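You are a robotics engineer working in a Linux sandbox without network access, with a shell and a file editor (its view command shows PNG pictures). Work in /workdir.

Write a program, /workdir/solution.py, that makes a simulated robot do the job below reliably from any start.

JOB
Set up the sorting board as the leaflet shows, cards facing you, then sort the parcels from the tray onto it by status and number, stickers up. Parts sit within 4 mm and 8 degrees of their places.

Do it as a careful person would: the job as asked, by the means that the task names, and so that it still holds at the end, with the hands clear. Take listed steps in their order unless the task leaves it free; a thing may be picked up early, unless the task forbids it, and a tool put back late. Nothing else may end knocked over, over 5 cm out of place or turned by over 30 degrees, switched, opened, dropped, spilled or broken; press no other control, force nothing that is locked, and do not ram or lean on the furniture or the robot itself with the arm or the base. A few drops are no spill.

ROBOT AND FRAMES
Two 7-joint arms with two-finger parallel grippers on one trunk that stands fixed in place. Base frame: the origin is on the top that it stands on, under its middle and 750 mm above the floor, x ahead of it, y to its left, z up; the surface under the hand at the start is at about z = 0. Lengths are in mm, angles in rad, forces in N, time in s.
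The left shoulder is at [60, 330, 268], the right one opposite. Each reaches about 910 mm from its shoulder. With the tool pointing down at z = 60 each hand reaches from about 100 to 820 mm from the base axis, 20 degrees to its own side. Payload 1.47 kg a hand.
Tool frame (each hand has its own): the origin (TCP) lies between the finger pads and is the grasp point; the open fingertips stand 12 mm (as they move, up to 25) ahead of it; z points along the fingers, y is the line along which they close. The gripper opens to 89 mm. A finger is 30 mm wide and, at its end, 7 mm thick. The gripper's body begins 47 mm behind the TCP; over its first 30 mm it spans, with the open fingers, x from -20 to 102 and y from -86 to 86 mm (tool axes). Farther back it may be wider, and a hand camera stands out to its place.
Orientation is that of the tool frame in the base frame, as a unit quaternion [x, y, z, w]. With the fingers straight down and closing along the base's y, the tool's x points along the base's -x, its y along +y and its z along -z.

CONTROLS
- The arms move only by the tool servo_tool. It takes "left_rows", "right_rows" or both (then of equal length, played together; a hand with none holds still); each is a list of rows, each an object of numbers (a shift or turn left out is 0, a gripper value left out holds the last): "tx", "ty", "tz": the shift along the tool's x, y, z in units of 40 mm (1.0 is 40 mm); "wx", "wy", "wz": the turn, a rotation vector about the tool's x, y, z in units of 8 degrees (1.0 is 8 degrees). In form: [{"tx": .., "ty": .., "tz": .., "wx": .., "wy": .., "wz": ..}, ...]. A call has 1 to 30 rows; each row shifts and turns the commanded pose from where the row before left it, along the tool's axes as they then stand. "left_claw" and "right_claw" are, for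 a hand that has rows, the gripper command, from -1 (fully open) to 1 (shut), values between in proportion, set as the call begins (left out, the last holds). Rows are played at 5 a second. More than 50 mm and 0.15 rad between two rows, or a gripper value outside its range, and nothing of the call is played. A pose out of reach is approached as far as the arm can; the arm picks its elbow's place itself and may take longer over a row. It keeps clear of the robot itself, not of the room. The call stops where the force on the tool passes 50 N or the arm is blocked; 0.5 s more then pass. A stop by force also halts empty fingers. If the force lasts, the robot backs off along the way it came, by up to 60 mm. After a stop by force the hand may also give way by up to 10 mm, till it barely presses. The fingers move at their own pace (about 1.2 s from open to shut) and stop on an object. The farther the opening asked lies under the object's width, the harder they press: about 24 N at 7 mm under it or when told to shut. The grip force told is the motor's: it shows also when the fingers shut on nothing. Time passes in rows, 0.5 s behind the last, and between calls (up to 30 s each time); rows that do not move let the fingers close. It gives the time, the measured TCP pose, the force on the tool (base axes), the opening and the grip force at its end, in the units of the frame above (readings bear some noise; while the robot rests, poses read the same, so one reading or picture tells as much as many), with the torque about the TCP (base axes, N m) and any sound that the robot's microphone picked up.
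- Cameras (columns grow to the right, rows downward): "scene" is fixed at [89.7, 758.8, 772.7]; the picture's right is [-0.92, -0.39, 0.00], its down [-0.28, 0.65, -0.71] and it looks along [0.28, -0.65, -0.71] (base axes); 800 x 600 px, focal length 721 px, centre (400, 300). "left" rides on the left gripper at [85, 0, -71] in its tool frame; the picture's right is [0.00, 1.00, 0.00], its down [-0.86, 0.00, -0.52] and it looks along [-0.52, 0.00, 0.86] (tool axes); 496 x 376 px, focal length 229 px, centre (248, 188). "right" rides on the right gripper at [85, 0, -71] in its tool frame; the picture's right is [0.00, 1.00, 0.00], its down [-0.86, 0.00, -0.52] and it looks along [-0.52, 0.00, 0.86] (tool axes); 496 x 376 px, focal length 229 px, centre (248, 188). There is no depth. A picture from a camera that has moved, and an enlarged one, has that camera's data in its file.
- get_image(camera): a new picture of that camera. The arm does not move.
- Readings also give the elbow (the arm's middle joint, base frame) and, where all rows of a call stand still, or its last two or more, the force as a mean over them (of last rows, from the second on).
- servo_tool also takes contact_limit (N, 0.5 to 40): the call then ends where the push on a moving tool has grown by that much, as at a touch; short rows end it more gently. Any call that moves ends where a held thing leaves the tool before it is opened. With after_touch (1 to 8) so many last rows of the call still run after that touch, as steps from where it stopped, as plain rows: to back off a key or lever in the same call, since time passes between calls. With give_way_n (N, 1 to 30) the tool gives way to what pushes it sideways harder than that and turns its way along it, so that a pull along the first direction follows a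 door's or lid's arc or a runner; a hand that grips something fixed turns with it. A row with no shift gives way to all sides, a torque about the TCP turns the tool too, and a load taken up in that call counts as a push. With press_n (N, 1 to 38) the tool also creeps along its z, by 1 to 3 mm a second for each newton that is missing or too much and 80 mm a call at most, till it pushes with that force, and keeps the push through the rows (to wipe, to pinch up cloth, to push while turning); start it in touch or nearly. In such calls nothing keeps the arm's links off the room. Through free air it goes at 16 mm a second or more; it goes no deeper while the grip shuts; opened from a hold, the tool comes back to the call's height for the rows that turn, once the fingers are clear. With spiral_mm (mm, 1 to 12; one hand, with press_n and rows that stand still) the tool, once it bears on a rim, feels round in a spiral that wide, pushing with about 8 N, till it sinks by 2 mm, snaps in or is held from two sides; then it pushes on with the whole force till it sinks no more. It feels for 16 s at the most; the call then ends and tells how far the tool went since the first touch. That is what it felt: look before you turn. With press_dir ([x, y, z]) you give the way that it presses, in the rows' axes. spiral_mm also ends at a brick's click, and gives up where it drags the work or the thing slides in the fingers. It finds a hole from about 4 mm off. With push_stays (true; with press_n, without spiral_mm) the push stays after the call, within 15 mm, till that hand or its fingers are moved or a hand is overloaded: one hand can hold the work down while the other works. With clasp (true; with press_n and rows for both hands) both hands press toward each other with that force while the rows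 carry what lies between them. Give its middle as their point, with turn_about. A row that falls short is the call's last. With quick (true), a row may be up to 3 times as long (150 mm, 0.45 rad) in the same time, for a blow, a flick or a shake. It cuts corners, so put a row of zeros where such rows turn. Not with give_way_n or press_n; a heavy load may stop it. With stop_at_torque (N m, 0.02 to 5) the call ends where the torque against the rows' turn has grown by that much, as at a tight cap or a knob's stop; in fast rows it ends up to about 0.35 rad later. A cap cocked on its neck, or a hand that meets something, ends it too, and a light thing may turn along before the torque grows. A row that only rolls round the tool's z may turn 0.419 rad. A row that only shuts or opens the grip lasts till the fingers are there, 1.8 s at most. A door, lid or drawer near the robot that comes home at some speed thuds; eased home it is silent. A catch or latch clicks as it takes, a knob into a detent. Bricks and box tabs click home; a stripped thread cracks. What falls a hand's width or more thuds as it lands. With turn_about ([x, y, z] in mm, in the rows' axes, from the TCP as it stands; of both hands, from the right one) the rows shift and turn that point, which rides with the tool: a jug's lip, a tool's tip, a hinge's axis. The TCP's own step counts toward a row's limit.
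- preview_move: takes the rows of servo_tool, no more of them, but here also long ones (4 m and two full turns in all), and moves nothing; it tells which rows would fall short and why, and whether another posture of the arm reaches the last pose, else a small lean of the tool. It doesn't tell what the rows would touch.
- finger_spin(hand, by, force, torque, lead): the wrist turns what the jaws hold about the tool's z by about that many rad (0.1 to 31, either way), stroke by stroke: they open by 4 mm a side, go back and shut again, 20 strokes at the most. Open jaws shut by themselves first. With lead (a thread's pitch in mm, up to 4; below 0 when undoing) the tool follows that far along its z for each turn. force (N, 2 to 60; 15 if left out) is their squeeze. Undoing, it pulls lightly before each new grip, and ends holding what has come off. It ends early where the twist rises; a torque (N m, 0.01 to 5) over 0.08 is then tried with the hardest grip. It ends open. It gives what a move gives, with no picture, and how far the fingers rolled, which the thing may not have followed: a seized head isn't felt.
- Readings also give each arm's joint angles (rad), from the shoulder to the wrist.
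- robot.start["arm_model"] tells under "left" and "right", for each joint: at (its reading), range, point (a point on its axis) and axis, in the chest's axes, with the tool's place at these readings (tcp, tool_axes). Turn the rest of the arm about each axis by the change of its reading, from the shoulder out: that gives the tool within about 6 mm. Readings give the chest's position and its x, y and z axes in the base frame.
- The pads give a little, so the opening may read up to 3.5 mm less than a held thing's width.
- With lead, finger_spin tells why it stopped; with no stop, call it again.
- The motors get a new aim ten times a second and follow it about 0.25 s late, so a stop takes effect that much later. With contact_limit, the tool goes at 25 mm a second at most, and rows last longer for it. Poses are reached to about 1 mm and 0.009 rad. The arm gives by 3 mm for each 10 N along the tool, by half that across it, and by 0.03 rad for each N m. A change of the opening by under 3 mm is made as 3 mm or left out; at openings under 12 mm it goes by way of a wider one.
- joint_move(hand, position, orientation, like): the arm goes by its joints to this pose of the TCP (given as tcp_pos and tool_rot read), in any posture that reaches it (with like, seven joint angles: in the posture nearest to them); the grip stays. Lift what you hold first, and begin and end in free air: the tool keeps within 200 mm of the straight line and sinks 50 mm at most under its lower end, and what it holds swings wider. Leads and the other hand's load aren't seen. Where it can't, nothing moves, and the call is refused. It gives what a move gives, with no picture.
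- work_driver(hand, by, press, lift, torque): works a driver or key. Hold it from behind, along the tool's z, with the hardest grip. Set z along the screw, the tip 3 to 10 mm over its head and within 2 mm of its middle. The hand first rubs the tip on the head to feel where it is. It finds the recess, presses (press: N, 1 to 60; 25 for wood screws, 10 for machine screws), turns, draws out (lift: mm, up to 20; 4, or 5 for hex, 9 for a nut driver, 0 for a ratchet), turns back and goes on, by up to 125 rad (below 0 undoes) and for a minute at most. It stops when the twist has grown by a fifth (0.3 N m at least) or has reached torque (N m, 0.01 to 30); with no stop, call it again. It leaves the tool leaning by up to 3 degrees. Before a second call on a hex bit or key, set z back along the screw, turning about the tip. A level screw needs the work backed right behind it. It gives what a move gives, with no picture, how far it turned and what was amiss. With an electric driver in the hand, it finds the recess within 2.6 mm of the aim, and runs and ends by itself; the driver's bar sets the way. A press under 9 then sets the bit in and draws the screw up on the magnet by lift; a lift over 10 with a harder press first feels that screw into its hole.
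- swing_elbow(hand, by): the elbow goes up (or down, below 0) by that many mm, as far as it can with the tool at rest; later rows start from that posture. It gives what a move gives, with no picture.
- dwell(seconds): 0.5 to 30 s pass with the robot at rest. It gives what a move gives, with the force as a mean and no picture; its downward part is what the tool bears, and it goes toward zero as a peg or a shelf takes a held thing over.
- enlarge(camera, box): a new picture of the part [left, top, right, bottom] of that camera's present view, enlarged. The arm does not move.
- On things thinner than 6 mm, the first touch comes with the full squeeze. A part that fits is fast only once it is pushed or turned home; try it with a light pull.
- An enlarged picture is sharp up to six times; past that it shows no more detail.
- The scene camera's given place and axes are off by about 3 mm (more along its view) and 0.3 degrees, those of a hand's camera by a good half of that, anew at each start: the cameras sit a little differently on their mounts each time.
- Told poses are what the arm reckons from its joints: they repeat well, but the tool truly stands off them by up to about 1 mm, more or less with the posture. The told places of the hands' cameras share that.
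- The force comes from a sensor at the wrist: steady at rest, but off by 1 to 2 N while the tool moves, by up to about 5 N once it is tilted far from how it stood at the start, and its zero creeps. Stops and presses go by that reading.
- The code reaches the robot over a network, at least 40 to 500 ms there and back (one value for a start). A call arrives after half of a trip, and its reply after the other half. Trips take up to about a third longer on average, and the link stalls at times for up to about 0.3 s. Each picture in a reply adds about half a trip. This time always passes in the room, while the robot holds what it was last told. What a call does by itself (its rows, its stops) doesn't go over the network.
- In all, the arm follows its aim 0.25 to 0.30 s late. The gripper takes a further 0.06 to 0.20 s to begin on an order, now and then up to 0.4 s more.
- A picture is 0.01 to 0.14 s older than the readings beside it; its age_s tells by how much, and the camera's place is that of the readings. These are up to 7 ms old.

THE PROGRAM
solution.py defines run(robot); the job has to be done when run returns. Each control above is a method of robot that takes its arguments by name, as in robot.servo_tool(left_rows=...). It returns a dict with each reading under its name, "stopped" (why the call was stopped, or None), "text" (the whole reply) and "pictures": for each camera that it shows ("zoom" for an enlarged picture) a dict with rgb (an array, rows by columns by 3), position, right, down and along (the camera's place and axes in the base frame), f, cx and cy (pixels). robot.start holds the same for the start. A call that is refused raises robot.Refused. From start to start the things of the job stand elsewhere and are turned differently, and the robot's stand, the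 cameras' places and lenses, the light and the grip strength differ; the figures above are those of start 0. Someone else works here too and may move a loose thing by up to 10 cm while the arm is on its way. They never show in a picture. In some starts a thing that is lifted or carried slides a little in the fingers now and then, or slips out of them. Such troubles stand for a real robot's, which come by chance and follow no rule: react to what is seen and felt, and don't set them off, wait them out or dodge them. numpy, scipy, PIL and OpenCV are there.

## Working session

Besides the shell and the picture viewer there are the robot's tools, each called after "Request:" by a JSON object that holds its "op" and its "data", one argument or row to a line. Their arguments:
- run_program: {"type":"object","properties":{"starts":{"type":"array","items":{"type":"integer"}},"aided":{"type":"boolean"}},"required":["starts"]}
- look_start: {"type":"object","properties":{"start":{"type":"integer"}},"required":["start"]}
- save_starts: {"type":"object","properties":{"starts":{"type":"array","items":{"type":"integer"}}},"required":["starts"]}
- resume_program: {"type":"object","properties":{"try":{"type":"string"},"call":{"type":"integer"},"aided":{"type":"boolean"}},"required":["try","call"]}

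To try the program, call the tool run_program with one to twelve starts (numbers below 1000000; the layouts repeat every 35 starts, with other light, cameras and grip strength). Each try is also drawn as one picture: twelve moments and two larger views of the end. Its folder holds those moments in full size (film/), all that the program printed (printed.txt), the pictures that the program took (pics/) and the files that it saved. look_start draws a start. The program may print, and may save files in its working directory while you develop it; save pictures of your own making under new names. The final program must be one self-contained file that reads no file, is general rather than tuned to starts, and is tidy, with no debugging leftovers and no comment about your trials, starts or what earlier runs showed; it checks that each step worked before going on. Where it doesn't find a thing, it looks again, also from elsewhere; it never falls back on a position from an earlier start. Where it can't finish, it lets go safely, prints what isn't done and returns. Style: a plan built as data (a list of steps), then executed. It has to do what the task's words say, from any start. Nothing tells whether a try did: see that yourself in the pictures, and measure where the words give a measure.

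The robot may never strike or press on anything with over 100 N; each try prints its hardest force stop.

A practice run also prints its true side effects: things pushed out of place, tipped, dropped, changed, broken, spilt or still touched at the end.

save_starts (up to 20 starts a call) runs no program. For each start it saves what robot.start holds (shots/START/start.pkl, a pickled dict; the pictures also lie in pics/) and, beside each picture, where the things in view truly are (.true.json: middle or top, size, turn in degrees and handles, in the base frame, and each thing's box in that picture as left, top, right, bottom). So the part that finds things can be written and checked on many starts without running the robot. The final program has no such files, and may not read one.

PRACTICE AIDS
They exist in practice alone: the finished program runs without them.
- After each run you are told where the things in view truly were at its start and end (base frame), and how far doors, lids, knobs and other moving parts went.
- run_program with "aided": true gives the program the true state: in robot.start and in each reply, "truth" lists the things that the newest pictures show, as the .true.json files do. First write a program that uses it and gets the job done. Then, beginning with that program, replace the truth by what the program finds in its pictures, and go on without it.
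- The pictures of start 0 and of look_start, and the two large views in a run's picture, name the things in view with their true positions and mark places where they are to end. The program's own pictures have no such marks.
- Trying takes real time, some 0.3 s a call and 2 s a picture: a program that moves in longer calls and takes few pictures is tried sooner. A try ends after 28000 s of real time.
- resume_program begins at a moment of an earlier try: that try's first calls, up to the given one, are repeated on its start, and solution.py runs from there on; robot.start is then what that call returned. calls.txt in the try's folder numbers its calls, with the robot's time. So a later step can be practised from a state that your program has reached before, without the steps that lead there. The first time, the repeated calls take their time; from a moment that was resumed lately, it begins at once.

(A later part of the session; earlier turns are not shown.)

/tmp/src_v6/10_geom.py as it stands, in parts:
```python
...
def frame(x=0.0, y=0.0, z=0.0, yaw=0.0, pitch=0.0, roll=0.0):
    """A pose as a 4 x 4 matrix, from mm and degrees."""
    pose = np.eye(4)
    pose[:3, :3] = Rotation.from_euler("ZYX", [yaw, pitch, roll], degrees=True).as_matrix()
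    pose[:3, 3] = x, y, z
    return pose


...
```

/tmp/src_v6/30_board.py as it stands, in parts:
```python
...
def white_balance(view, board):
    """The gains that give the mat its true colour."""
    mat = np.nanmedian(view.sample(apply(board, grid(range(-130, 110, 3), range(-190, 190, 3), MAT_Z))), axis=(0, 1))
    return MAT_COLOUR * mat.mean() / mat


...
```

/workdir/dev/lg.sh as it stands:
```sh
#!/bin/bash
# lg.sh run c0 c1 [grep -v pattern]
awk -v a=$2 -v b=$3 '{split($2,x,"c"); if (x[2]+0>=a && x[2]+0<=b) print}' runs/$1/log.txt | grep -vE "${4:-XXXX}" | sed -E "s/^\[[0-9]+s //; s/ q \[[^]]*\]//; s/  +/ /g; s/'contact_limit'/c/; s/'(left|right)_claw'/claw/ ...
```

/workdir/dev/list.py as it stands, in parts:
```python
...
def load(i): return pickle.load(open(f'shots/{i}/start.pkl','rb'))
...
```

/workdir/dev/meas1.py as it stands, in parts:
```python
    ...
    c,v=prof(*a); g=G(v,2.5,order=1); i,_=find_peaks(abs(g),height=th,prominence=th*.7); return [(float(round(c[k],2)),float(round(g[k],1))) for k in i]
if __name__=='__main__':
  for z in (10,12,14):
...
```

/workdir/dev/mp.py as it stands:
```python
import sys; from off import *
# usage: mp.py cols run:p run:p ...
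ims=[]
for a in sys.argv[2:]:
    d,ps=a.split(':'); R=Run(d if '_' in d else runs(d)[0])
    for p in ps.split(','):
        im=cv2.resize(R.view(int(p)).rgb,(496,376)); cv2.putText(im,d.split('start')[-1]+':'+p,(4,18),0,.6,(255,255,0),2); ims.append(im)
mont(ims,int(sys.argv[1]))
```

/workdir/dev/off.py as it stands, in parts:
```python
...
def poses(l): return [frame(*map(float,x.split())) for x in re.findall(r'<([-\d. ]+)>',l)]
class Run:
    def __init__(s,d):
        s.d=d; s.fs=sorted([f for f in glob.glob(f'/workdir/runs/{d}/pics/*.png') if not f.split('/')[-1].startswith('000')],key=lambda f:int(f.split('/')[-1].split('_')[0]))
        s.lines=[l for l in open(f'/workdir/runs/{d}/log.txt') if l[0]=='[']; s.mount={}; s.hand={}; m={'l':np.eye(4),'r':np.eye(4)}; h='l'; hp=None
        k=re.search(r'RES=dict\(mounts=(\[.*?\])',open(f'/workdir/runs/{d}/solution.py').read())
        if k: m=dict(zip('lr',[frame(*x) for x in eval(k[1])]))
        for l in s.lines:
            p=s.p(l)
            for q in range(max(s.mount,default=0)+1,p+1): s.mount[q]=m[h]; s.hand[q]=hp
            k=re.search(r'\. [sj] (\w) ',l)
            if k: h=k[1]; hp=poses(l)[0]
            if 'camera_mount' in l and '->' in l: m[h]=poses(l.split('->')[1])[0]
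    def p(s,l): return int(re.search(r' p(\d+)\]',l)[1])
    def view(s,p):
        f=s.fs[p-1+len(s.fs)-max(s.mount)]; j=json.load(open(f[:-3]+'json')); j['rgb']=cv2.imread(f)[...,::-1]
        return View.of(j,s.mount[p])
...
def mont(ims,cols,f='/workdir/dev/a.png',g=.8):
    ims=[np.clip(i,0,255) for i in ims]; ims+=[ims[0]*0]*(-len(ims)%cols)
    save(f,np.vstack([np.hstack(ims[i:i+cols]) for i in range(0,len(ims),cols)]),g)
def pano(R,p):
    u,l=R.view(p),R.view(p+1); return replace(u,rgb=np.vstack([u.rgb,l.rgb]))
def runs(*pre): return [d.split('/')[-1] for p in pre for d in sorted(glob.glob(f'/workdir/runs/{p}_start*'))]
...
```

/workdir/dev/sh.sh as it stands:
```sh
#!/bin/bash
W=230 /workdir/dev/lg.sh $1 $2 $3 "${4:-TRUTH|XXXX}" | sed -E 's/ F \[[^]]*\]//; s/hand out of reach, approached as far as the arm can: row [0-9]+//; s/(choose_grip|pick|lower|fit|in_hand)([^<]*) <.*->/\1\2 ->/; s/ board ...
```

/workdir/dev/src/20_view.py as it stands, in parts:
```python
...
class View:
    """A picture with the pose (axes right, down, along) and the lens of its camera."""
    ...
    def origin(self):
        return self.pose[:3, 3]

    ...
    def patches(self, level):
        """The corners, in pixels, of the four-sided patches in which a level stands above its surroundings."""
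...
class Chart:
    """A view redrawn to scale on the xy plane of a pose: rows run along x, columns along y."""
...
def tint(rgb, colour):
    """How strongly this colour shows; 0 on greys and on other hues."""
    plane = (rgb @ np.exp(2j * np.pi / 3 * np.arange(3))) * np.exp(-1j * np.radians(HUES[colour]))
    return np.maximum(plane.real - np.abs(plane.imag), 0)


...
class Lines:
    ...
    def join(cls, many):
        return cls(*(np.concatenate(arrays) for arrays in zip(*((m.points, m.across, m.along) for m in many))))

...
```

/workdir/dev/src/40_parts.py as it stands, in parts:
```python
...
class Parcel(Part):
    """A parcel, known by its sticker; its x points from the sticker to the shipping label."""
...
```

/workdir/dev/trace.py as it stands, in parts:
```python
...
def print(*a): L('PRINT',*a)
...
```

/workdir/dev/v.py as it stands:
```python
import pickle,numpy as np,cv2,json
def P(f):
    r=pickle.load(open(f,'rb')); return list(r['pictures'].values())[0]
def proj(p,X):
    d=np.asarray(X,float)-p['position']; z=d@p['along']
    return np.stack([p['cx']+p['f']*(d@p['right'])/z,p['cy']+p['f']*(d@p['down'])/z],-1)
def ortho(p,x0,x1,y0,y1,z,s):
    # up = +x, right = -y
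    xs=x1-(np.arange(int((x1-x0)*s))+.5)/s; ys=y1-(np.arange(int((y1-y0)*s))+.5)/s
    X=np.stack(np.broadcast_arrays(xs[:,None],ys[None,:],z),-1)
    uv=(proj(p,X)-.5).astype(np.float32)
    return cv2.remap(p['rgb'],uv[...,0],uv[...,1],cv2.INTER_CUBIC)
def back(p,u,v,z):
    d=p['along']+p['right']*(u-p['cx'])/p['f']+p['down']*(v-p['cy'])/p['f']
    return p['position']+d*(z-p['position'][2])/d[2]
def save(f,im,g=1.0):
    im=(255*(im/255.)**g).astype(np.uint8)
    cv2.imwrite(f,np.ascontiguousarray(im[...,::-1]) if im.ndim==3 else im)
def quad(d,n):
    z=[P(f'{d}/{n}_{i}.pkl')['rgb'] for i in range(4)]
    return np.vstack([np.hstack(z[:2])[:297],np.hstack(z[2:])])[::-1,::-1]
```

```bash
cd /workdir; cat > dev/dr.py <<'E'
import sys,glob,re
SZ={}
for f in sorted(glob.glob(f'/workdir/runs/{sys.argv[1]}_start*/log.txt')):
    L=open(f).read().split('\n'); print('==',f.split('/')[-2],'CRASH'*any('CRASH' in l for l in L))
    cur={}; size={}; out=None
    for i,l in enumerate(L):
        if 'TRUTH small parcel' in l:
            v=l.split('parcel')[1].split(); cur[tuple(v[5:])]=[round(float(x)) for x in v[:5]]
        m=re.search(r' find  (\w+ parcel \d) -> .*<(\S+) (\S+)',l)
        if m and m[1] not in size and cur: size[m[1]]=min(cur,key=lambda k:abs(cur[k][0]-float(m[2]))+abs(cur[k][1]-float(m[3])))
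        m=re.search(r'(c\d+ p\d+)\] DROP (.*)',l)
        if m:
            if out: print(*out)
            name=m[2]; out=[m[1],name[0]+name[-1]]; first=True
        if out and first and (' find ' in l or 'to be seen' in l or 'True' in l): out.append(' '.join(map(str,cur.get(size.get(name),'')))+' |'); first=False
        if out:
            for k,s in (('stand_up','S'),('make_room','m'),('put_back','b'),('to be seen','UNSEEN'),('met something','t'),('missed','x'),("isn't where",'w'),("doesn't sit",'n'),('FAILED','FAIL'),('left the tool','slip'),("doesn't reach",'reach'),("doesn't go down",'nodown')):
                if k in l and ('>>' in l or 'PRINT' in l): out.append(s)
    if out: print(*out)
E
python3 dev/dr.py 042
```

```text
== 042_start0 
c199 p65 y1 439 209 29 -5 90 | UNSEEN FAIL
c302 p132 y2 257 239 69 -89 4 |
c351 p149 y3 232 191 35 22 90 | UNSEEN FAIL m t
c476 p219 b1 367 11 78 -81 21 | S b
c557 p249 b2 351 189 52 -91 0 |
c606 p266 b3 343 361 30 -20 90 | UNSEEN FAIL
c697 p322 g1 343 361 30 -105 90 | UNSEEN FAIL m t m t m t
c885 p412 g2 346 361 30 -100 90 | S m t S b
c1001 p454 g3 231 189 29 137 90 |
c1049 p471 r1 346 361 30 -95 90 |
c1099 p488 r2 440 178 29 -76 90 | S b
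== 042_start1 
c245 p83 y1 396 157 39 -171 90 | UNSEEN FAIL
c350 p148 y2 281 235 32 89 152 | UNSEEN FAIL m t m t m t m t m t m t m t
c668 p278 y3 FAIL 208 155 52 -91 0 |
c684 p282 b1 418 230 37 -87 5 | b nodown
c780 p314 b2 370 275 52 -98 0 | b nodown b nodown b nodown b nodown b nodown b nodown b nodown FAIL
c1125 p423 b3 319 174 48 -93 90 | S b b nodown b nodown b nodown b nodown b nodown b nodown FAIL
c1490 p553 g1 376 287 52 -91 0 | UNSEEN FAIL
c1584 p606 g2 376 287 52 -91 0 | UNSEEN FAIL m t
c1700 p666 g3 286 235 31 90 139 | S b
c1780 p696 r1 390 284 52 -91 0 | UNSEEN FAIL
== 042_start2 
c254 p75 y1 325 141 39 -174 90 | UNSEEN FAIL
c362 p144 y2 245 431 22 -84 0 | m t b nodown b nodown b nodown b nodown b nodown b nodown FAIL
c690 p248 y3 162 173 48 -98 17 | S b
c780 p283 b1 350 33 40 -164 90 | UNSEEN FAIL
c869 p331 b2 318 234 29 -90 41 | S b
c947 p359 b3 157 48 49 177 91 | UNSEEN FAIL
c1042 p415 g1 257 446 22 -82 0 | w
c1107 p440 g2 257 446 22 -82 0 | b nodown b nodown b nodown b nodown b nodown b nodown FAIL
c1405 p534 g3 256 442 22 -81 0 |
c1453 p551 r1 256 442 22 -81 0 | S b
c1533 p581 r2 339 132 39 -163 90 | m t S b
== 042_start27 
c218 p72 y1 374 282 41 -90 83 | S b
c300 p102 y2 246 290 36 -92 45 | UNSEEN FAIL m t m t m t m t m t m t m t m t FAIL
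c671 p264 b1 399 391 25 -86 0 |
c720 p281 b2 283 191 31 -91 0 | m t
c800 p308 b3 234 188 40 -151 90 | UNSEEN FAIL
c898 p373 g1 200 350 28 -85 0 | S m t S m t S m t S m t S b m t
c1156 p469 g2 200 350 28 -85 0 | S b slip
c1257 p506 g3 200 350 28 -85 0 | UNSEEN FAIL
c1350 p564 r1 400 201 35 -91 0 | S b
c1435 p597 r2 200 350 28 -85 0 | S b
== 042_start3 
c199 p65 y1 360 160 39 -170 90 | UNSEEN FAIL
c308 p135 y2 247 145 32 -91 0 | m t x b nodown b nodown b nodown b nodown b nodown FAIL
c610 p232 y3 233 279 37 -65 14 | S b b nodown b nodown b nodown b nodown b nodown b nodown FAIL
c958 p346 b1 433 320 30 -47 90 | UNSEEN FAIL
c1052 p404 b2 438 503 28 8 90 | UNSEEN FAIL
c1143 p459 b3 168 50 51 -87 0 |
c1192 p476 g1 433 320 30 -3 90 |
c1241 p493 g2 438 503 28 -29 90 | UNSEEN FAIL
c1342 p551 g3 256 175 32 -87 0 | w
c1409 p576 r1 438 503 28 -33 90 | UNSEEN FAIL
c1537 p649 r2 433 321 30 -3 90 | b nodown b nodown S m t m t b nodown b nodown b nodown FAIL
== 042_start7 
c300 p83 y1 443 114 29 50 90 | UNSEEN FAIL
c406 p148 y2 250 228 31 4 90 | S b
c491 p179 y3 221 100 35 90 166 | UNSEEN FAIL m t m t m t m t m t m t m t m t FAIL
c823 p314 b2 431 247 63 -99 7 |
c872 p331 b3 224 -143 47 177 90 | UNSEEN FAIL
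c964 p387 g1 355 171 24 -91 0 |
c1014 p404 g2 355 171 24 -91 0 | m t m t
c1123 p441 g3 220 98 36 92 165 | S b slip
c1225 p477 r1 483 166 25 -94 0 | UNSEEN FAIL
c1338 p548 r2 355 171 24 -91 0 | m t
```

```bash
cd /workdir; dev/sh.sh 042_start0 196 232 'XXXX' | grep -v "TRUTH [^s]\|TRUTH s[oh]"; cd dev; python3 mp.py 3 042_start0:69,72,75,78,81,84
```

```text
c196 p65] . s l 1 {claw: 1} <460.5 193.4 38.5 -1.7 -0.2 0> w 50.00 23
c196 p65] TRUTH small parcel 461 193 25 -92 0 50 70 43
c196 p65] pick yellow parcel 1 -> <460.6 193.5 46.8 -1.7 0 0>
c197 p65] . s l 6 <461.4 193.3 141.2 -1.7 -0.3 0> w 50.00 24
c197 p65] TRUTH small parcel 462 193 128 -92 0 50 70 43
c198 p65] . s l 1 <449.4 179.1 140 -1.7 -0.2 0> w 50.00 23
c198 p65] TRUTH small parcel 450 178 127 -92 0 50 70 43
c199 p65] . s l 4 {claw: -0.35} <415.6 137 141.8 -1.7 -0.3 0> w 60.10 0
c199 p65] TRUTH small parcel 439 209 29 -5 90 50 70 43
c199 p65] DROP yellow parcel 1
c200 p65] . s l 1 {claw: -1} <415.7 137.1 141.7 -1.7 -0.2 0> w 88.90 0
c200 p65] PRINT yellow parcel 1: dropped on purpose
c200 p65] >> put yellow parcel 1
c201 p65] . s l 2 <415.8 137.2 218.9 -1.6 -0.3 -0.1> w 88.90 0
c202 p65] . j l 0 <353 51.2 300.9 0.2 -24.2 -0.1> w 88.90 0
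c204 p67] bfit -> <324.2 -95.5 -0.5 -1.5 0 0> [36 28 48 36] [39 34 82 69]
c205 p68] bfit -> <382.6 53 58.1 -1.5 0 0> [0 0 0 0] [0 0 0 0]
c205 p68] inspect yellow parcel 1 False
c206 p68] . j l 0 <353.2 137.4 388 -0.1 -16.2 -0.1> w 88.90 0
c211 p72] . j l 0 <363.5 387.7 302.2 -0.2 -22.1 0.3> w 88.90 0
c215 p75] . j l 0 <363.8 -113 302.2 0 -21.8 0.2> w 88.90 0
c218 p77] . j l 0 <589.4 138.1 319.6 0.2 -6.4 -0.1> w 88.90 0
c221 p79] . j l 0 <522.7 314.8 314.4 0.1 -10.9 -0.2> w 88.90 0
c223 p80] . j l 0 <522.2 -40.1 314.2 0.2 -10.7 -0.1> w 88.90 0
c226 p82] . j l 0 <206.3 -39.2 294.3 0 -33.1 0.1> w 88.90 0
c228 p83] . j l 0 <348.3 64.6 388.3 -0.1 -15.9 0> w 88.90 0
c232 p86] . j l 0 <348.1 223.8 387.8 0 -15.9 0> w 88.90 0
```

View /workdir/dev/a.png

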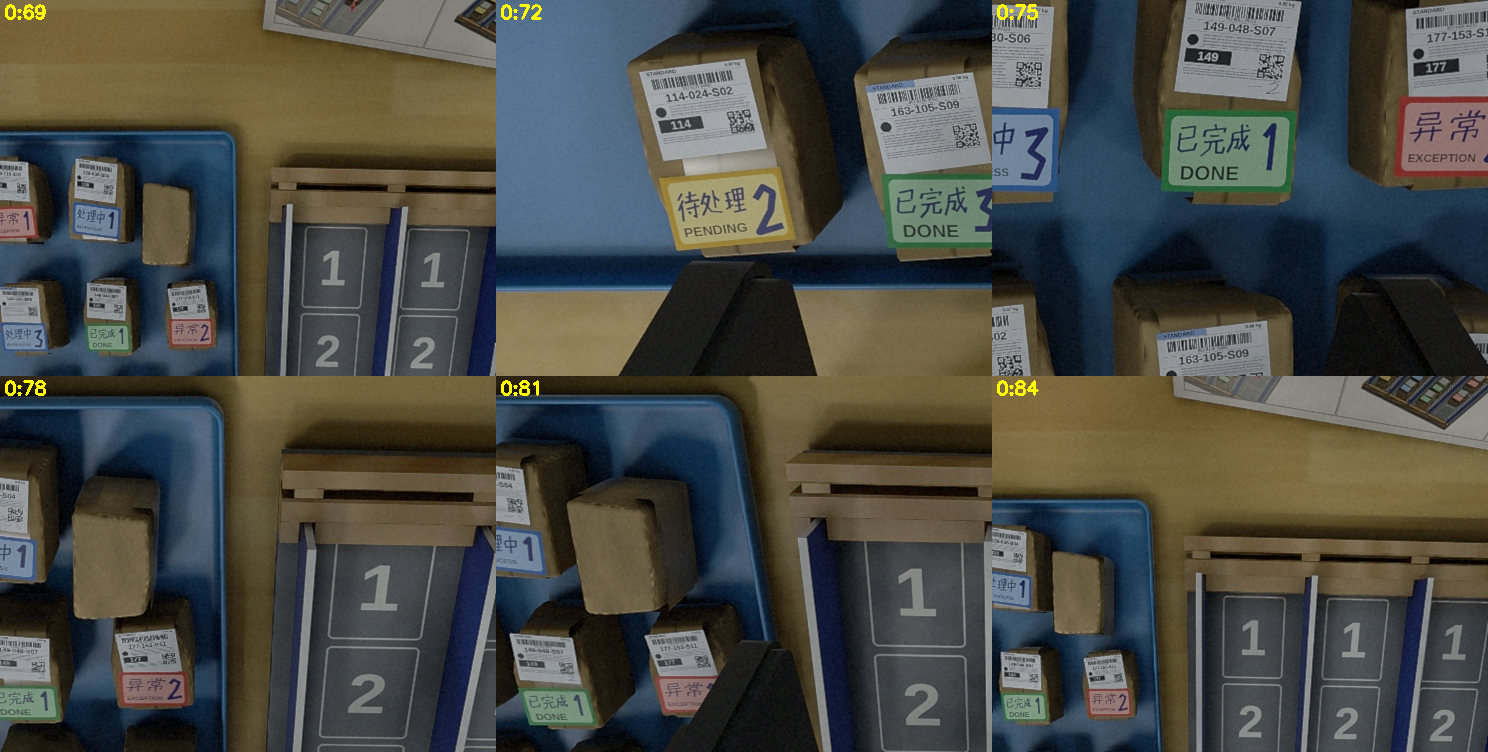

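```bash
cd /workdir; python3 - <<'E'
import glob,re
n=0; tot=0
for f in sorted(glob.glob('runs/0*_start*/log.txt')):
    L=open(f).read().split('\n')
    picks=[l for l in L if re.search(r' pick +\w+ parcel',l)]; tot+=len(picks)
    for i,l in enumerate(L):
        if 'PRINT' in l and 'parcel' in l and ('held thing left' in l or 'left the fingers' in l):
            pick=[k for k in L[:i] if ' pick ' in k][-1]
            hand=[k for k in L[:i] if '. s ' in k]
            nxt=next((k for k in L[i+1:] if ' find ' in k or 'PRINT' in k or 'True' in k),'')
            print(f.split('/')[1],re.search(r'c\d+ p\d+',l)[0],re.search(r'pick +([^<]+)',pick)[1],' '.join(pick.split('->')[1].split()[:2]),'hand',' '.join(re.search('<(.*?)>',hand[-1])[1].split()[:3]) if hand else '','=>',nxt.split(']',1)[-1].split('->')[-1][:70])
print(tot)
E
```

```text
015_start12 c649 p222 green parcel 2  <353.9 527.1 hand 352.7 527.1 134.6 =>  <353.0 527.3 33.9 -8.8 -0.0 -0.0>
015_start12 c668 p229 green parcel 2  <353.4 527.7 hand 354.3 527.3 139.1 =>  <357.3 531.5 33.7 -16.2 -0.0 -0.0>
015_start21 c483 p157 blue parcel 2  <460.8 475.7 hand 460.1 475.5 134.6 =>  <459.7 473.7 36.0 -8.8 -0.0 0.0>
015_start21 c584 p191 green parcel 2  <354.8 475.3 hand 354.3 474.7 135.0 =>  <352.3 474.9 34.4 -10.3 -0.0 -0.0>
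016_start31 c421 p138 blue parcel 1  <460.6 370.1 hand 460.7 370.1 135.0 =>  <461.7 370.1 43.7 -11.7 -0.0 -0.0>
039_start140 c574 p193 red parcel 1  <462.7 349.3 hand 461.3 344.7 136.5 =>  (red parcel 1, <491.8 367.9 40.1 0.5 0.1 0.2>)
039_start143 c630 p206 red parcel 1  <459.6 449.4 hand 390.9 -146.1 135.9 =>  (red parcel 1, <393.7 -142.7 52.0 3.1 0.0 -0.0>)
039_start146 c607 p204 red parcel 2  <355.7 292.3 hand 458.7 -38.3 133.8 =>  (red parcel 2, <463.6 -41.8 45.1 86.7 0.0 0.0>)
039_start146 c655 p220 red parcel 2  <461.1 -39.3 hand 460.5 -38.8 134.6 =>  (red parcel 2, <460.6 -39.6 45.0 83.8 0.0 0.0>)
039_start169 c456 p155 blue parcel 2  <409.3 526.2 hand 282.0 52.1 136.7 =>  (blue parcel 2, <255.9 50.4 46.9 0.6 0.1 0.0>)
041_start172 c494 p155 yellow parcel 2  <249.2 349.4 hand 271.3 172.5 136.9 =>  PRINT yellow parcel 2: no yellow parcel 2 is to be seen
041_start204 c576 p193 red parcel 1  <409.4 449.6 hand 410.1 449.3 136.9 =>  (red parcel 1, <402.9 445.6 39.3 3.4 -0.0 -0.0>)
042_start27 c1209 p489 green parcel 2  <264.5 -92.3 hand 263.9 -91.8 135.3 =>  (green parcel 2, <265.4 -93.2 46.0 -7.8 0.1 0.0>)
042_start7 c1175 p460 green parcel 3  <281.6 -336.9 hand 281.5 -336.4 135.2 =>  (green parcel 3, <280.5 -336.9 56.1 -4.7 -0.0 -0.0>)
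932
```

```bash
cd /workdir; dev/sh.sh 042_start2 368 432 'TRUTH|claw|bfit' 
```

```text
c368 p147] inspect yellow parcel 2 False
c369 p147] . j l 0 <348.6 370.5 387.9 0 -15.9 -0.1> w 88.80 0
c373 p150] . s l 4 <437.7 383.8 388.2 0 -15.9 -0.1> w 88.80 0
c374 p151] find yellow parcel 2 -> (yellow parcel 2, <244.8 432 37.5 8.4 -0.1 0>)
c374 p151] choose_grip yellow parcel 2 -> (2.79, left, <0 0 -4.5 0 7 0>, 0)
c375 p151] . s l 10 <244.3 432.6 134.9 8.5 6.4 -0.1> w 88.80 0
c376 p151] . s l 2 <244.6 431.2 93.4 8.5 7 0.1> w 88.80 0
c377 p152] fit -> (<279 436.1 40 9.8 -0.3 0>, ([15 0 0 0]))
c379 p152] . s l 2 <246.1 431.9 73.2 8 7 0.1> w 60.70 0
c380 p152] . s l 9 {c: 6} <246.7 432.5 61.5 8 7 -0.1> w 61.20 0 stopped in row 4 TOUCH
c380 p152] >> make_room yellow parcel 2 <246 431.2 39.8 8.3 0 0> <0 0 -4.5 0 7 0>
c381 p152] . s l 4 <246.5 431 219.2 8 6.8 0.1> w 60.70 0
c382 p152] . j l 0 <184.4 431.4 388.2 -0.3 -16.1 0.3> w 60.70 0
c386 p154] . s l 8 <245.8 430.3 135 8.5 -0.1 -0.1> w 22.10 0
c387 p154] . s l 2 <246.1 431.4 114.1 8.5 0.2 0.2> w 22.10 0
c388 p154] . s l 10 {c: 6} <245.9 431.6 71.4 8 0 -0.2> w 22.10 0
c389 p154] . s l 11 {c: 4} <246.6 431.6 65.3 8.5 0 -0.1> w 22.10 0 stopped in row 7 TOUCH
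c389 p154] lower -> 1.44
c390 p154] . s l 14 {'press_n': 6} <256.2 447.7 65.2 8.5 0 -0.1> w 22.10 0
c392 p154] . s l 4 <254.4 447 132.5 8.5 -0.1 -0.1> w 29.90 0
c393 p154] PRINT yellow parcel 2: the fingers met something
c393 p154] >> put yellow parcel 2
c394 p154] . s l 2 <255.2 447.1 219.1 8.5 -0.1 -0.1> w 88.80 0
c395 p154] . j l 0 <224.1 149.8 301 0 -24.1 -0.1> w 88.80 0
c398 p157] inspect yellow parcel 2 False
c399 p157] . j l 0 <348.2 432.1 388.5 0 -15.9 -0.1> w 88.80 0
c403 p160] . s l 4 <436.5 445.9 388.6 -0.1 -15.9 0> w 88.80 0
c404 p161] find yellow parcel 2 -> (yellow parcel 2, <254.9 447.3 37.3 8.5 -0.1 0>)
c404 p161] choose_grip yellow parcel 2 -> (0.75, left, <0 0 -4.3 0 0 0>, 0)
c405 p161] . s l 9 <255 446.4 134.1 8.4 -0.3 -0.1> w 88.80 0
c406 p161] . s l 2 <255.9 447.2 93.4 8.9 0.1 0.1> w 88.80 0
c407 p162] fit -> (<288.4 451.8 40.1 9.9 -0.1 0>, ([15 0 0 0]))
c409 p162] . s l 2 <255.3 446.8 73.9 8.4 0.1 0.1> w 60.70 0
c410 p162] . s l 9 {c: 6} <255.1 447.1 35 8.4 -0.3 -0.1> w 60.70 0
c411 p162] pick yellow parcel 2 -> <255.4 446.9 40 8.5 0 0>
c412 p162] . s l 6 <255 447.4 137.6 8.4 -0.3 -0.1> w 52.90 27
c413 p162] . s l 17 <218.3 151.5 136.9 -3 -0.2 -0.1> w 52.90 27
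c415 p163] . s l 5 <271.9 149.5 137.3 -2.5 -0.3 -0.1> w 52.90 28
c416 p164] in_hand yellow parcel 2 -> <0.6 0 5 0 0.3 0>
c417 p164] . s l 2 <271.7 149.6 107.7 -2.5 -0.2 -0.1> w 52.90 27
c418 p164] . s l 12 {c: 6} <271.4 149.1 95.6 -2.5 -0.3 -0.1> w 52.90 28 stopped in row 5 TOUCH
c418 p164] lower -> 49.47
c419 p164] . s l 3 <271.3 149.3 137.1 -2.5 -0.3 -0.1> w 52.90 28
c420 p164] . s l 5 <217.1 152 135.8 -3 -0.5 -0.1> w 52.90 28
c422 p165] . s l 5 <271.5 148 136.9 -2.5 -0.1 0.3> w 52.90 27
c423 p166] in_hand yellow parcel 2 -> <0.6 0 4.8 0 0.2 0>
c424 p166] . s l 2 <271.6 149.3 108.4 -2.5 -0.1 -0.1> w 52.90 28
c425 p166] . s l 12 {c: 6} <271.6 148.9 95.2 -2.6 -0.3 -0.1> w 52.90 27 stopped in row 5 TOUCH
c425 p166] lower -> 48.87
c426 p166] . s l 3 <271.4 149.5 137.4 -2.5 -0.3 -0.1> w 52.90 27
c427 p166] . s l 5 <217.1 151.7 136.5 -3 -0.1 -0.1> w 52.90 27
c429 p167] . s l 5 <271.7 149 137.2 -2.5 -0.3 -0.1> w 52.90 28
c430 p168] in_hand yellow parcel 2 -> <0.5 0 4.8 0 0.2 0>
c431 p168] . s l 2 <270.6 148.6 108.5 -2.6 0 0.5> w 52.90 27
c432 p168] . s l 12 {c: 6} <271.6 148.6 95.7 -2.6 -0.1 0.3> w 52.90 27 stopped in row 5 TOUCH
c432 p168] lower -> 49.35
c432 p168] >> put_back yellow parcel 2 <255.4 446.9 40 8.5 0 0>
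```

```bash
cd /workdir/dev; cat > t3.py <<'E'
from off import *
def cases(*pre):
    out=[]
    for d in runs(*pre):
        R=Run(d); bal=None
        for i,l in enumerate(R.lines):
            if 'camera_mount' in l and '->' in l and bal is None: bal=white_balance(R.view(R.p(l)-5),poses(l.split('->')[1])[1]); board=poses(l.split('->')[1])[1]
            if '] DROP' in l:
                nxt=next(k for k in R.lines[i+1:] if ' find ' in k or 'to be seen' in k or 'True' in k or 'FAILED' in k)
                out.append(dict(R=R,d=d,p=R.p(l),name=l.split('DROP')[1].strip(),hand=R.hand[R.p(l)+1] ,at=poses([k for k in R.lines[:i] if '. s ' in k][-1])[0],unseen='to be seen' in nxt,end=R.p(nxt),bal=bal,board=board,found=nxt))
    return out
if __name__=='__main__':
    ims=[]
    for c in cases('042'):
        if not c['unseen']: continue
        v=pano(c['R'],c['p']+4); ch=Chart(v,frame(c['at'][0,3],c['at'][1,3]+40,50),124,124,1.0).rgb[::-1,::-1]*c['bal']*1.3
        ch=np.ascontiguousarray(ch); cv2.putText(ch,f"{c['d'][9:]}:{c['p']} {c['name'][0]}{c['name'][-1]}",(2,14),0,.5,(255,255,0),1); ims.append(ch)
    mont(ims,6)
E
python3 t3.py
```

```text
(no output)
```

View /workdir/dev/a.png

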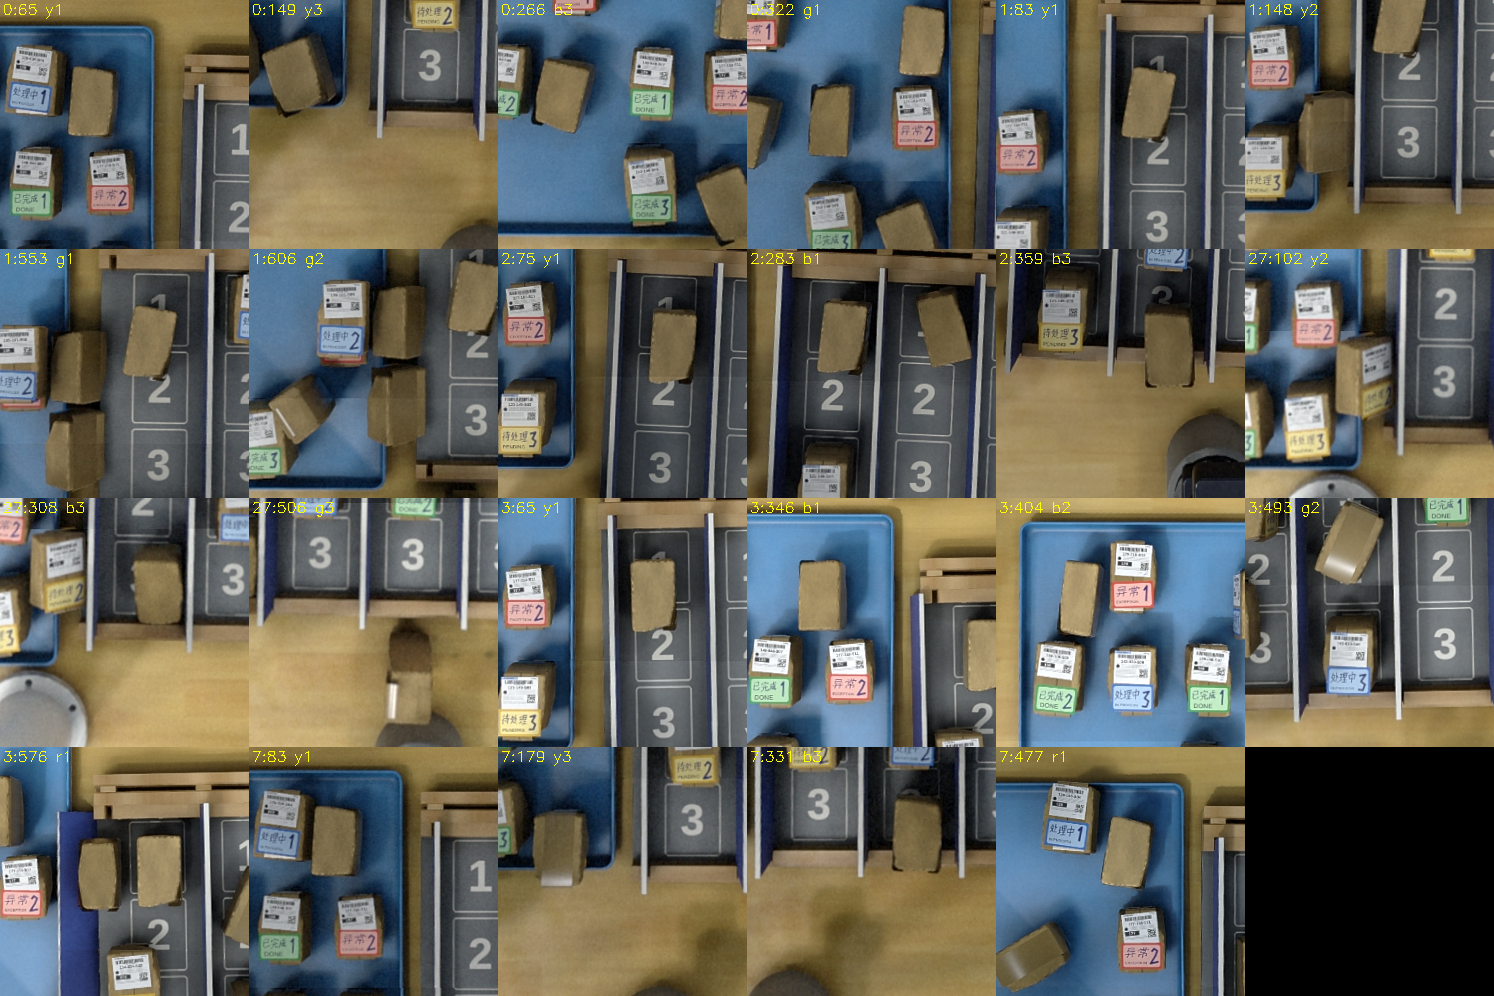

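```bash
cd /workdir/dev; cat > t4.py <<'E'
from t3 import *
ims=[]
for c in cases('042'):
    if f"{c['d'][9:]}:{c['p']}" not in sys.argv[1:]: continue
    R=c['R']; seen=[]
    for p in range(c['p']+6,c['end']):
        v=R.view(p)
        if abs(v.origin[2]-400)<5 and abs(v.origin[0]-c['at'][0,3])<15 and all(np.linalg.norm(v.origin-o)>20 for o in seen):
            seen.append(v.origin); im=np.ascontiguousarray(v.rgb*c['bal']*1.3); 
            P=Parcel(c['name'].split()[0],int(c['name'][-1]))
            for q in v.patches(tint(v.rgb*c['bal'],P.colour)): cv2.polylines(im,[np.round(q).astype(np.int32)],True,(255,0,255),1)
            cv2.putText(im,f"{c['d'][9:]}:{p} {c['name']}",(2,14),0,.5,(255,255,0),1); ims.append(im)
mont(ims,3)
E
python3 t4.py 1:83 2:75 3:346 27:102 0:322
```

```text
(no output)
```

View /workdir/dev/a.png

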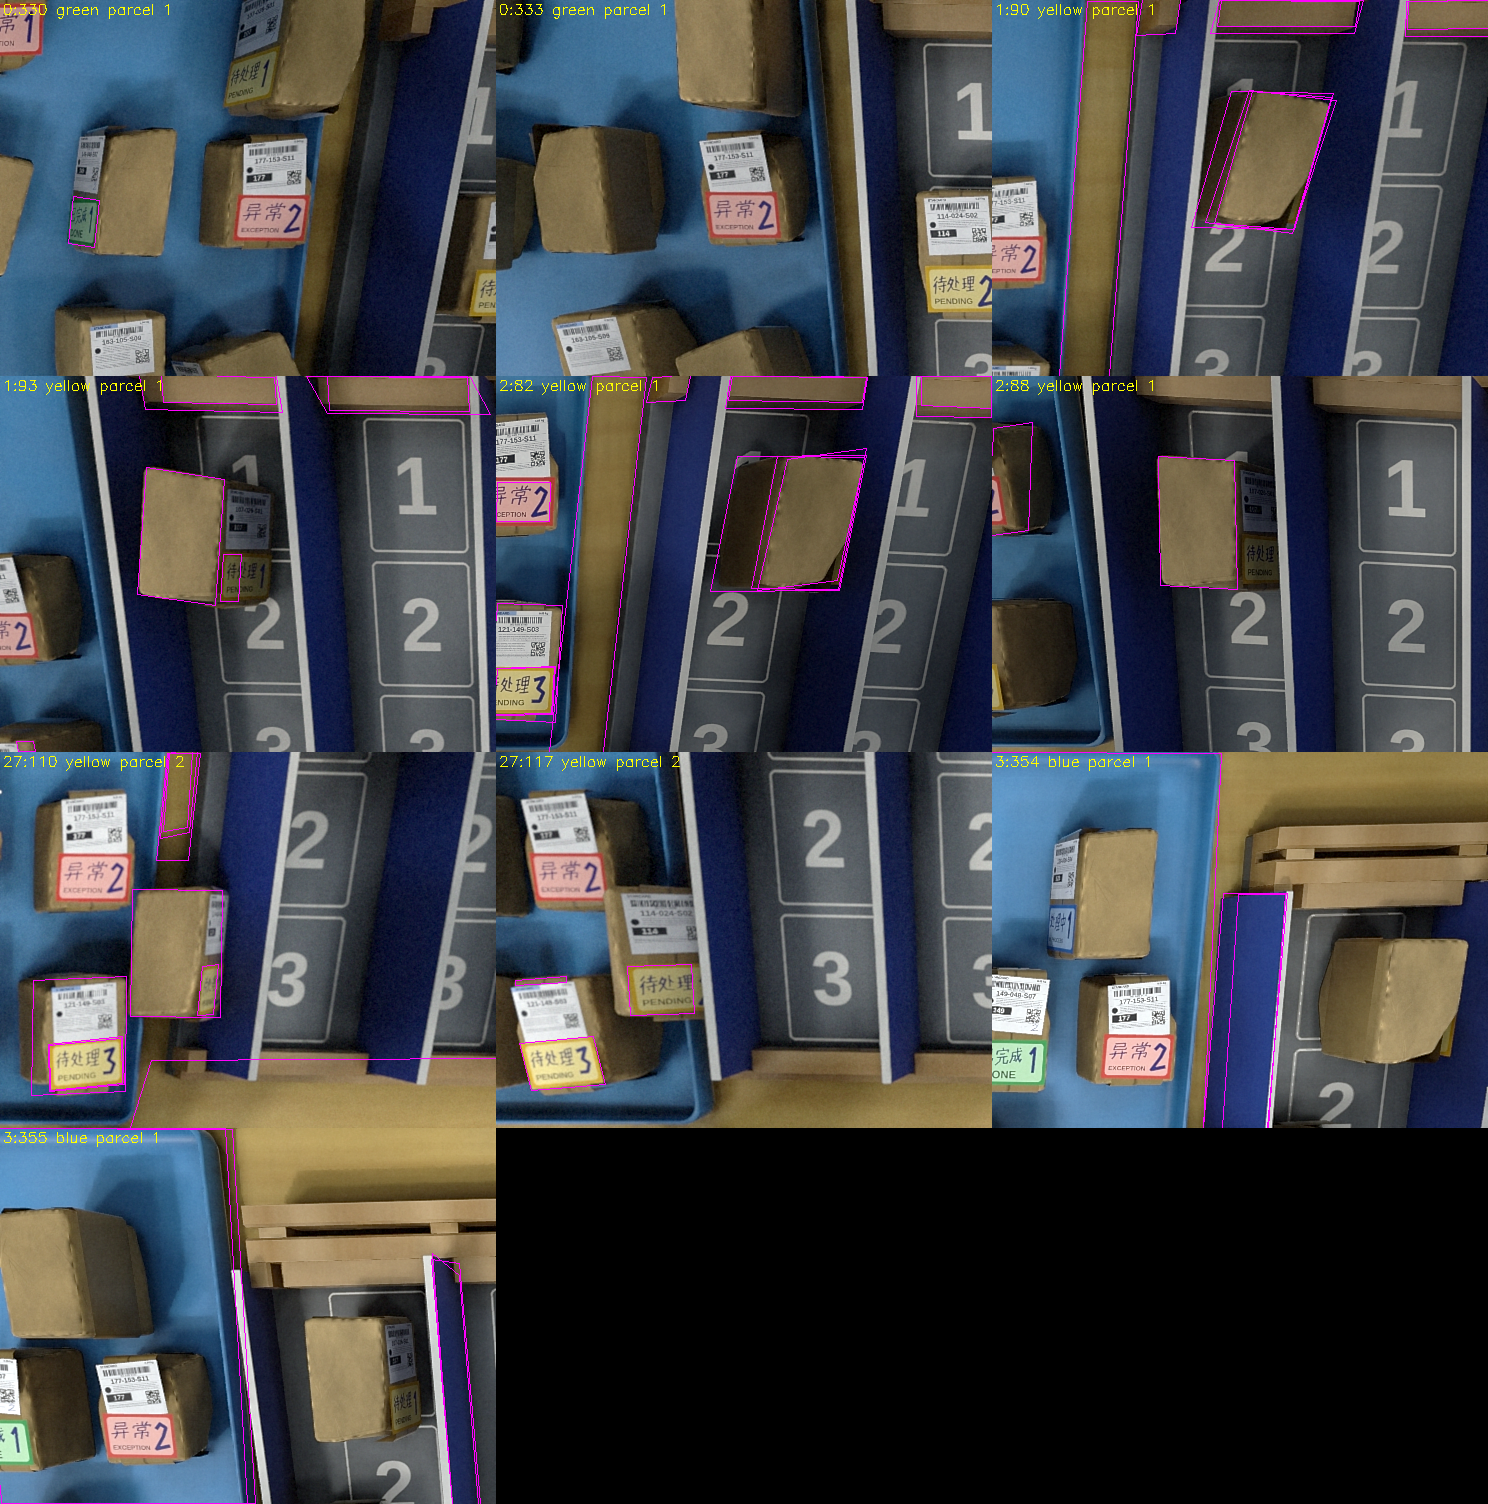

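```bash
cd /workdir; for s in 1 2 3; do python3 - <<E
import re
L=open('runs/042_start$s/log.txt').read().split('\n')
i0=next(i for i,l in enumerate(L) if 'yellow parcel 1' in l)
i=next(i for i in range(i0,len(L)) if 'TRUTH short div' in L[i] and float(L[i].split('divider')[1].split()[2])>40)
print('==',$s); print('\n'.join(re.sub(r' q \[.*?\]','',l)[:150] for l in [k for k in L[i-22:i] if 'TRUTH' not in k][-9:]+[L[i]]))
E
done
```

```text
== 1
[1098s c698 p289]       . s l 2  <418.4 224.8 109.7 -1.0 0.0 0.2> F [-1.2  0.4  0.6] w 88.80 0
[1098s c699 p290]    bfit <399.7 225.8 56.9 3.1 -0.0 0.2> -> <400.2 225.4 57.4 -0.6 0.0 4.7> [10 10  5  5] [10 10  5  5]
[1098s c699 p290]    fit <449.7 224.9 57.4 -0.6 0.0 4.7> -> (<449.7 224.9 57.4 -1.1 0.1 4.7>, ([15  0  0  0]))
[1100s c700 p290]       . s l 1 {'left_claw': -0.37} <418.3 224.8 109.8 -1.0 0.0 0.2> F [-1.2  0.4  0.6] w 60.90 0
[1102s c701 p290]       . s l 2  <417.7 225.5 87.5 -0.6 -0.1 0.2> F [-1.   0.3  0.4] w 60.90 0
[1104s c702 p290]       . s l 9 {'contact_limit': 6} <417.8 225.0 48.5 -0.5 -0.1 0.2> F [-1.2  0.4  0.5] w 60.90 0
[1110s c703 p290]       . s l 1 {'left_claw': 1.0} <418.4 223.3 49.6 -0.9 -0.0 -0.5> F [-1.6 -4.1  2.6] w 56.50 28
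[1110s c703 p290]    pick  blue parcel 1 <418.3 225.3 56.9 -1.0 -0.0 0.2> <0.0 0.0 -8.0 0.0 0.0 0.0> -> <418.0 225.2 57.4 -0.6 0.0 0.0>
[1112s c704 p290]       . s l 5  <417.9 224.9 138.6 -0.8 -0.0 -0.2> F [-1.   0.5  0. ] w 56.50 28
[1112s c704 p290]    TRUTH short divider 345.0 200.0 125.0 -91.0 0 5.0 278.0 45.0
== 2
[1761s c1121 p447]       . s l 2  <234.3 226.3 98.7 -2.6 7.0 0.5> F [0.5 0.4 0. ] w 88.80 0
[1761s c1122 p448]    bfit <211.3 227.8 46.6 0.4 0.0 0.5> -> <214.1 227.3 49.2 -4.0 0.2 5.0> [10 10  5  5] [10 10  5  5]
[1761s c1122 p448]    fit <263.5 223.8 49.0 -4.0 0.2 5.0> -> (<268.5 223.5 49.0 -5.8 0.4 5.0>, ([15  0  0  0]))
[1764s c1123 p448]       . s l 1 {'left_claw': -0.3} <234.2 226.3 98.7 -2.6 7.0 0.5> F [ 0.4  0.3 -0.1] w 58.00 0
[1765s c1124 p448]       . s l 2  <234.1 225.8 78.8 -3.7 6.9 -0.1> F [ 0.4  0.3 -0.2] w 58.00 0
[1768s c1125 p448]       . s l 9 {'contact_limit': 6} <234.9 226.0 41.0 -4.3 7.1 -0.0> F [ 0.5  0.3 -0.1] w 58.00 0
[1773s c1126 p448]       . s l 1 {'left_claw': 1.0} <234.6 226.5 41.6 -3.6 7.1 0.1> F [0.2 3.4 0.4] w 54.70 28
[1773s c1126 p448]    pick  green parcel 2 <234.0 226.9 46.6 -2.4 0.0 0.5> <0.0 0.0 -8.0 0.0 7.0 0.0> -> <234.3 225.9 49.1 -4.1 0.0 0.0>
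[1775s c1127 p448]       . s l 5  <234.4 225.6 130.5 -4.5 7.1 0.1> F [ 0.6  0.4 -0.7] w 54.50 28
[1775s c1127 p448]    TRUTH short divider 272.0 197.0 125.0 -94.0 1 5.0 278.0 45.0
== 3
[521s c352 p152]       . s l 2  <247.1 170.6 99.8 2.5 6.9 0.0> F [-0.1 -0.8 -0.2] w 88.80 0
[521s c353 p153]    bfit <227.4 169.0 48.0 2.6 -0.0 0.0> -> <229.5 169.1 50.1 2.6 0.1 -0.1> [10 10  5  5] [10 10  5  5]
[521s c353 p153]    fit <278.9 171.3 50.0 2.6 0.1 -0.1> -> (<282.0 171.5 50.0 4.1 0.1 -0.1>, ([15  0  0  0]))
[523s c354 p153]       . s l 1 {'left_claw': -0.38} <247.0 170.7 99.8 2.5 6.9 0.0> F [-0.2 -0.6 -0.1] w 60.80 0
[524s c355 p153]       . s l 2  <248.9 170.0 80.2 2.5 6.9 0.0> F [-0.4 -0.7 -0.2] w 60.80 0
[526s c356 p153]       . s l 9 {'contact_limit': 6} <249.4 170.5 53.7 2.5 6.9 0.0> F [ 0.  -0.3 -0.5] w 60.80 1 stopped in row 8 (left hand): TOUCH; t
[527s c357 p153]       . s l 2  <248.9 169.8 54.3 2.4 6.9 0.0> F [ 0.1  1.5 -1.2] w 61.20 1
[533s c358 p153]       . s l 1 {'left_claw': 1.0} <248.5 172.2 55.8 1.8 7.0 0.1> F [0.  7.7 2.3] w 57.60 25
[535s c359 p153]       . s l 4  <249.2 170.4 134.9 2.9 7.0 -0.3> F [ 0.  -0.7 -0.9] w 57.20 24
[535s c359 p153]    TRUTH short divider 301.0 199.0 116.0 -87.0 0 5.0 278.0 45.0
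```

```bash
cd /workdir/dev; python3 - <<'E'
import re,numpy as np,pickle
D={}
for s in (173,199,189):
    L=open(f'/workdir/runs/041_start{s}/log.txt').read().split('\n')
    for i,l in enumerate(L):
        m=re.search(r' pick  (\w+ parcel \d).*-> <\S+ \S+ (\S+)',l)
        if m: w=float(re.search(r' w (\S+)',L[i-1])[1]); z=float(m[2]); n=m[1]
        m=re.search(r'inspect (\w+ parcel \d) True.*sticker <(\S+)',l)
        if m and m[1]==n: D.setdefault(n,[]).append((2*(17.7-float(m[2])),w,z-3)); n=None
D={k:np.mean(v,0).round(1) for k,v in D.items()}; print(D); pickle.dump(D,open('/tmp/dims.pkl','wb'))
E
cat > t5.py <<'E'
from t3 import *
D=pickle.load(open('/tmp/dims.pkl','rb'))
out=[]
for c in cases('042'):
    R=c['R']; vs=[pano(R,c['p']+4)]
    for p in range(c['p']+6,c['end']+1):
        v=R.view(p)
        if abs(v.origin[2]-400)<5 and abs(np.hypot(*(v.origin-c['at'][:3,3])[:2])-250)<12 and all(np.linalg.norm(v.origin-o.origin)>100 for o in vs): vs.append(v)
    if len(vs)<3: continue
    out.append(dict(tag=f"{c['d'][9:]}:{c['p']} {c['name'][0]}{c['name'][-1]}",name=c['name'],dims=D[c['name']],spot=c['at'][:2,3],unseen=c['unseen'],views=[((v.rgb*c['bal']).astype(np.float32),v.pose,v.f,v.centre) for v in vs]))
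pickle.dump(out,open('/tmp/bare.pkl','wb')); print([(o['tag'],len(o['views'])) for o in out])
# colour stats
for o,(dx,dy) in ((out[0],(22,72)),):
    v=View(*o['views'][0]); print(np.median(Chart(v,frame(o['spot'][0]+dx,o['spot'][1]+dy,54),15,10,1).rgb,(0,1)))
E
python3 t5.py
```

```text
{'yellow parcel 1': array([70. , 49.9, 44. ]), 'yellow parcel 2': array([74. , 53.2, 37.1]), 'yellow parcel 3': array([66.9, 49. , 49.1]), 'blue parcel 1': array([70.8, 53.2, 40.9]), 'blue parcel 2': array([75.1, 48.5, 35.4]), 'blue parcel 3': array([67.9, 52. , 47.2]), 'green parcel 1': array([72. , 46.8, 40.8]), 'green parcel 2': array([75.8, 50.7, 33.7]), 'green parcel 3': array([69.4, 54.2, 45.8]), 'red parcel 1': array([73.1, 49.2, 38.8]), 'red parcel 2': array([66.1, 52.5, 32.2])}
[('0:65 y1', 7), ('0:149 y3', 3), ('0:266 b3', 6), ('0:322 g1', 6), ('1:83 y1', 7), ('1:148 y2', 6), ('1:423 b3', 5), ('1:553 g1', 7), ('1:606 g2', 6), ('2:75 y1', 6), ('2:248 y3', 3), ('2:283 b1', 6), ('2:359 b3', 3), ('27:102 y2', 6), ('27:308 b3', 3), ('27:373 g1', 3), ('27:506 g3', 3), ('27:597 r2', 4), ('3:65 y1', 6), ('3:346 b1', 7), ('3:404 b2', 7), ('3:493 g2', 6), ('3:576 r1', 7), ('7:83 y1', 8), ('7:179 y3', 3), ('7:331 b3', 3), ('7:477 r1', 9)]
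[84.97 71.33 45.61]
```

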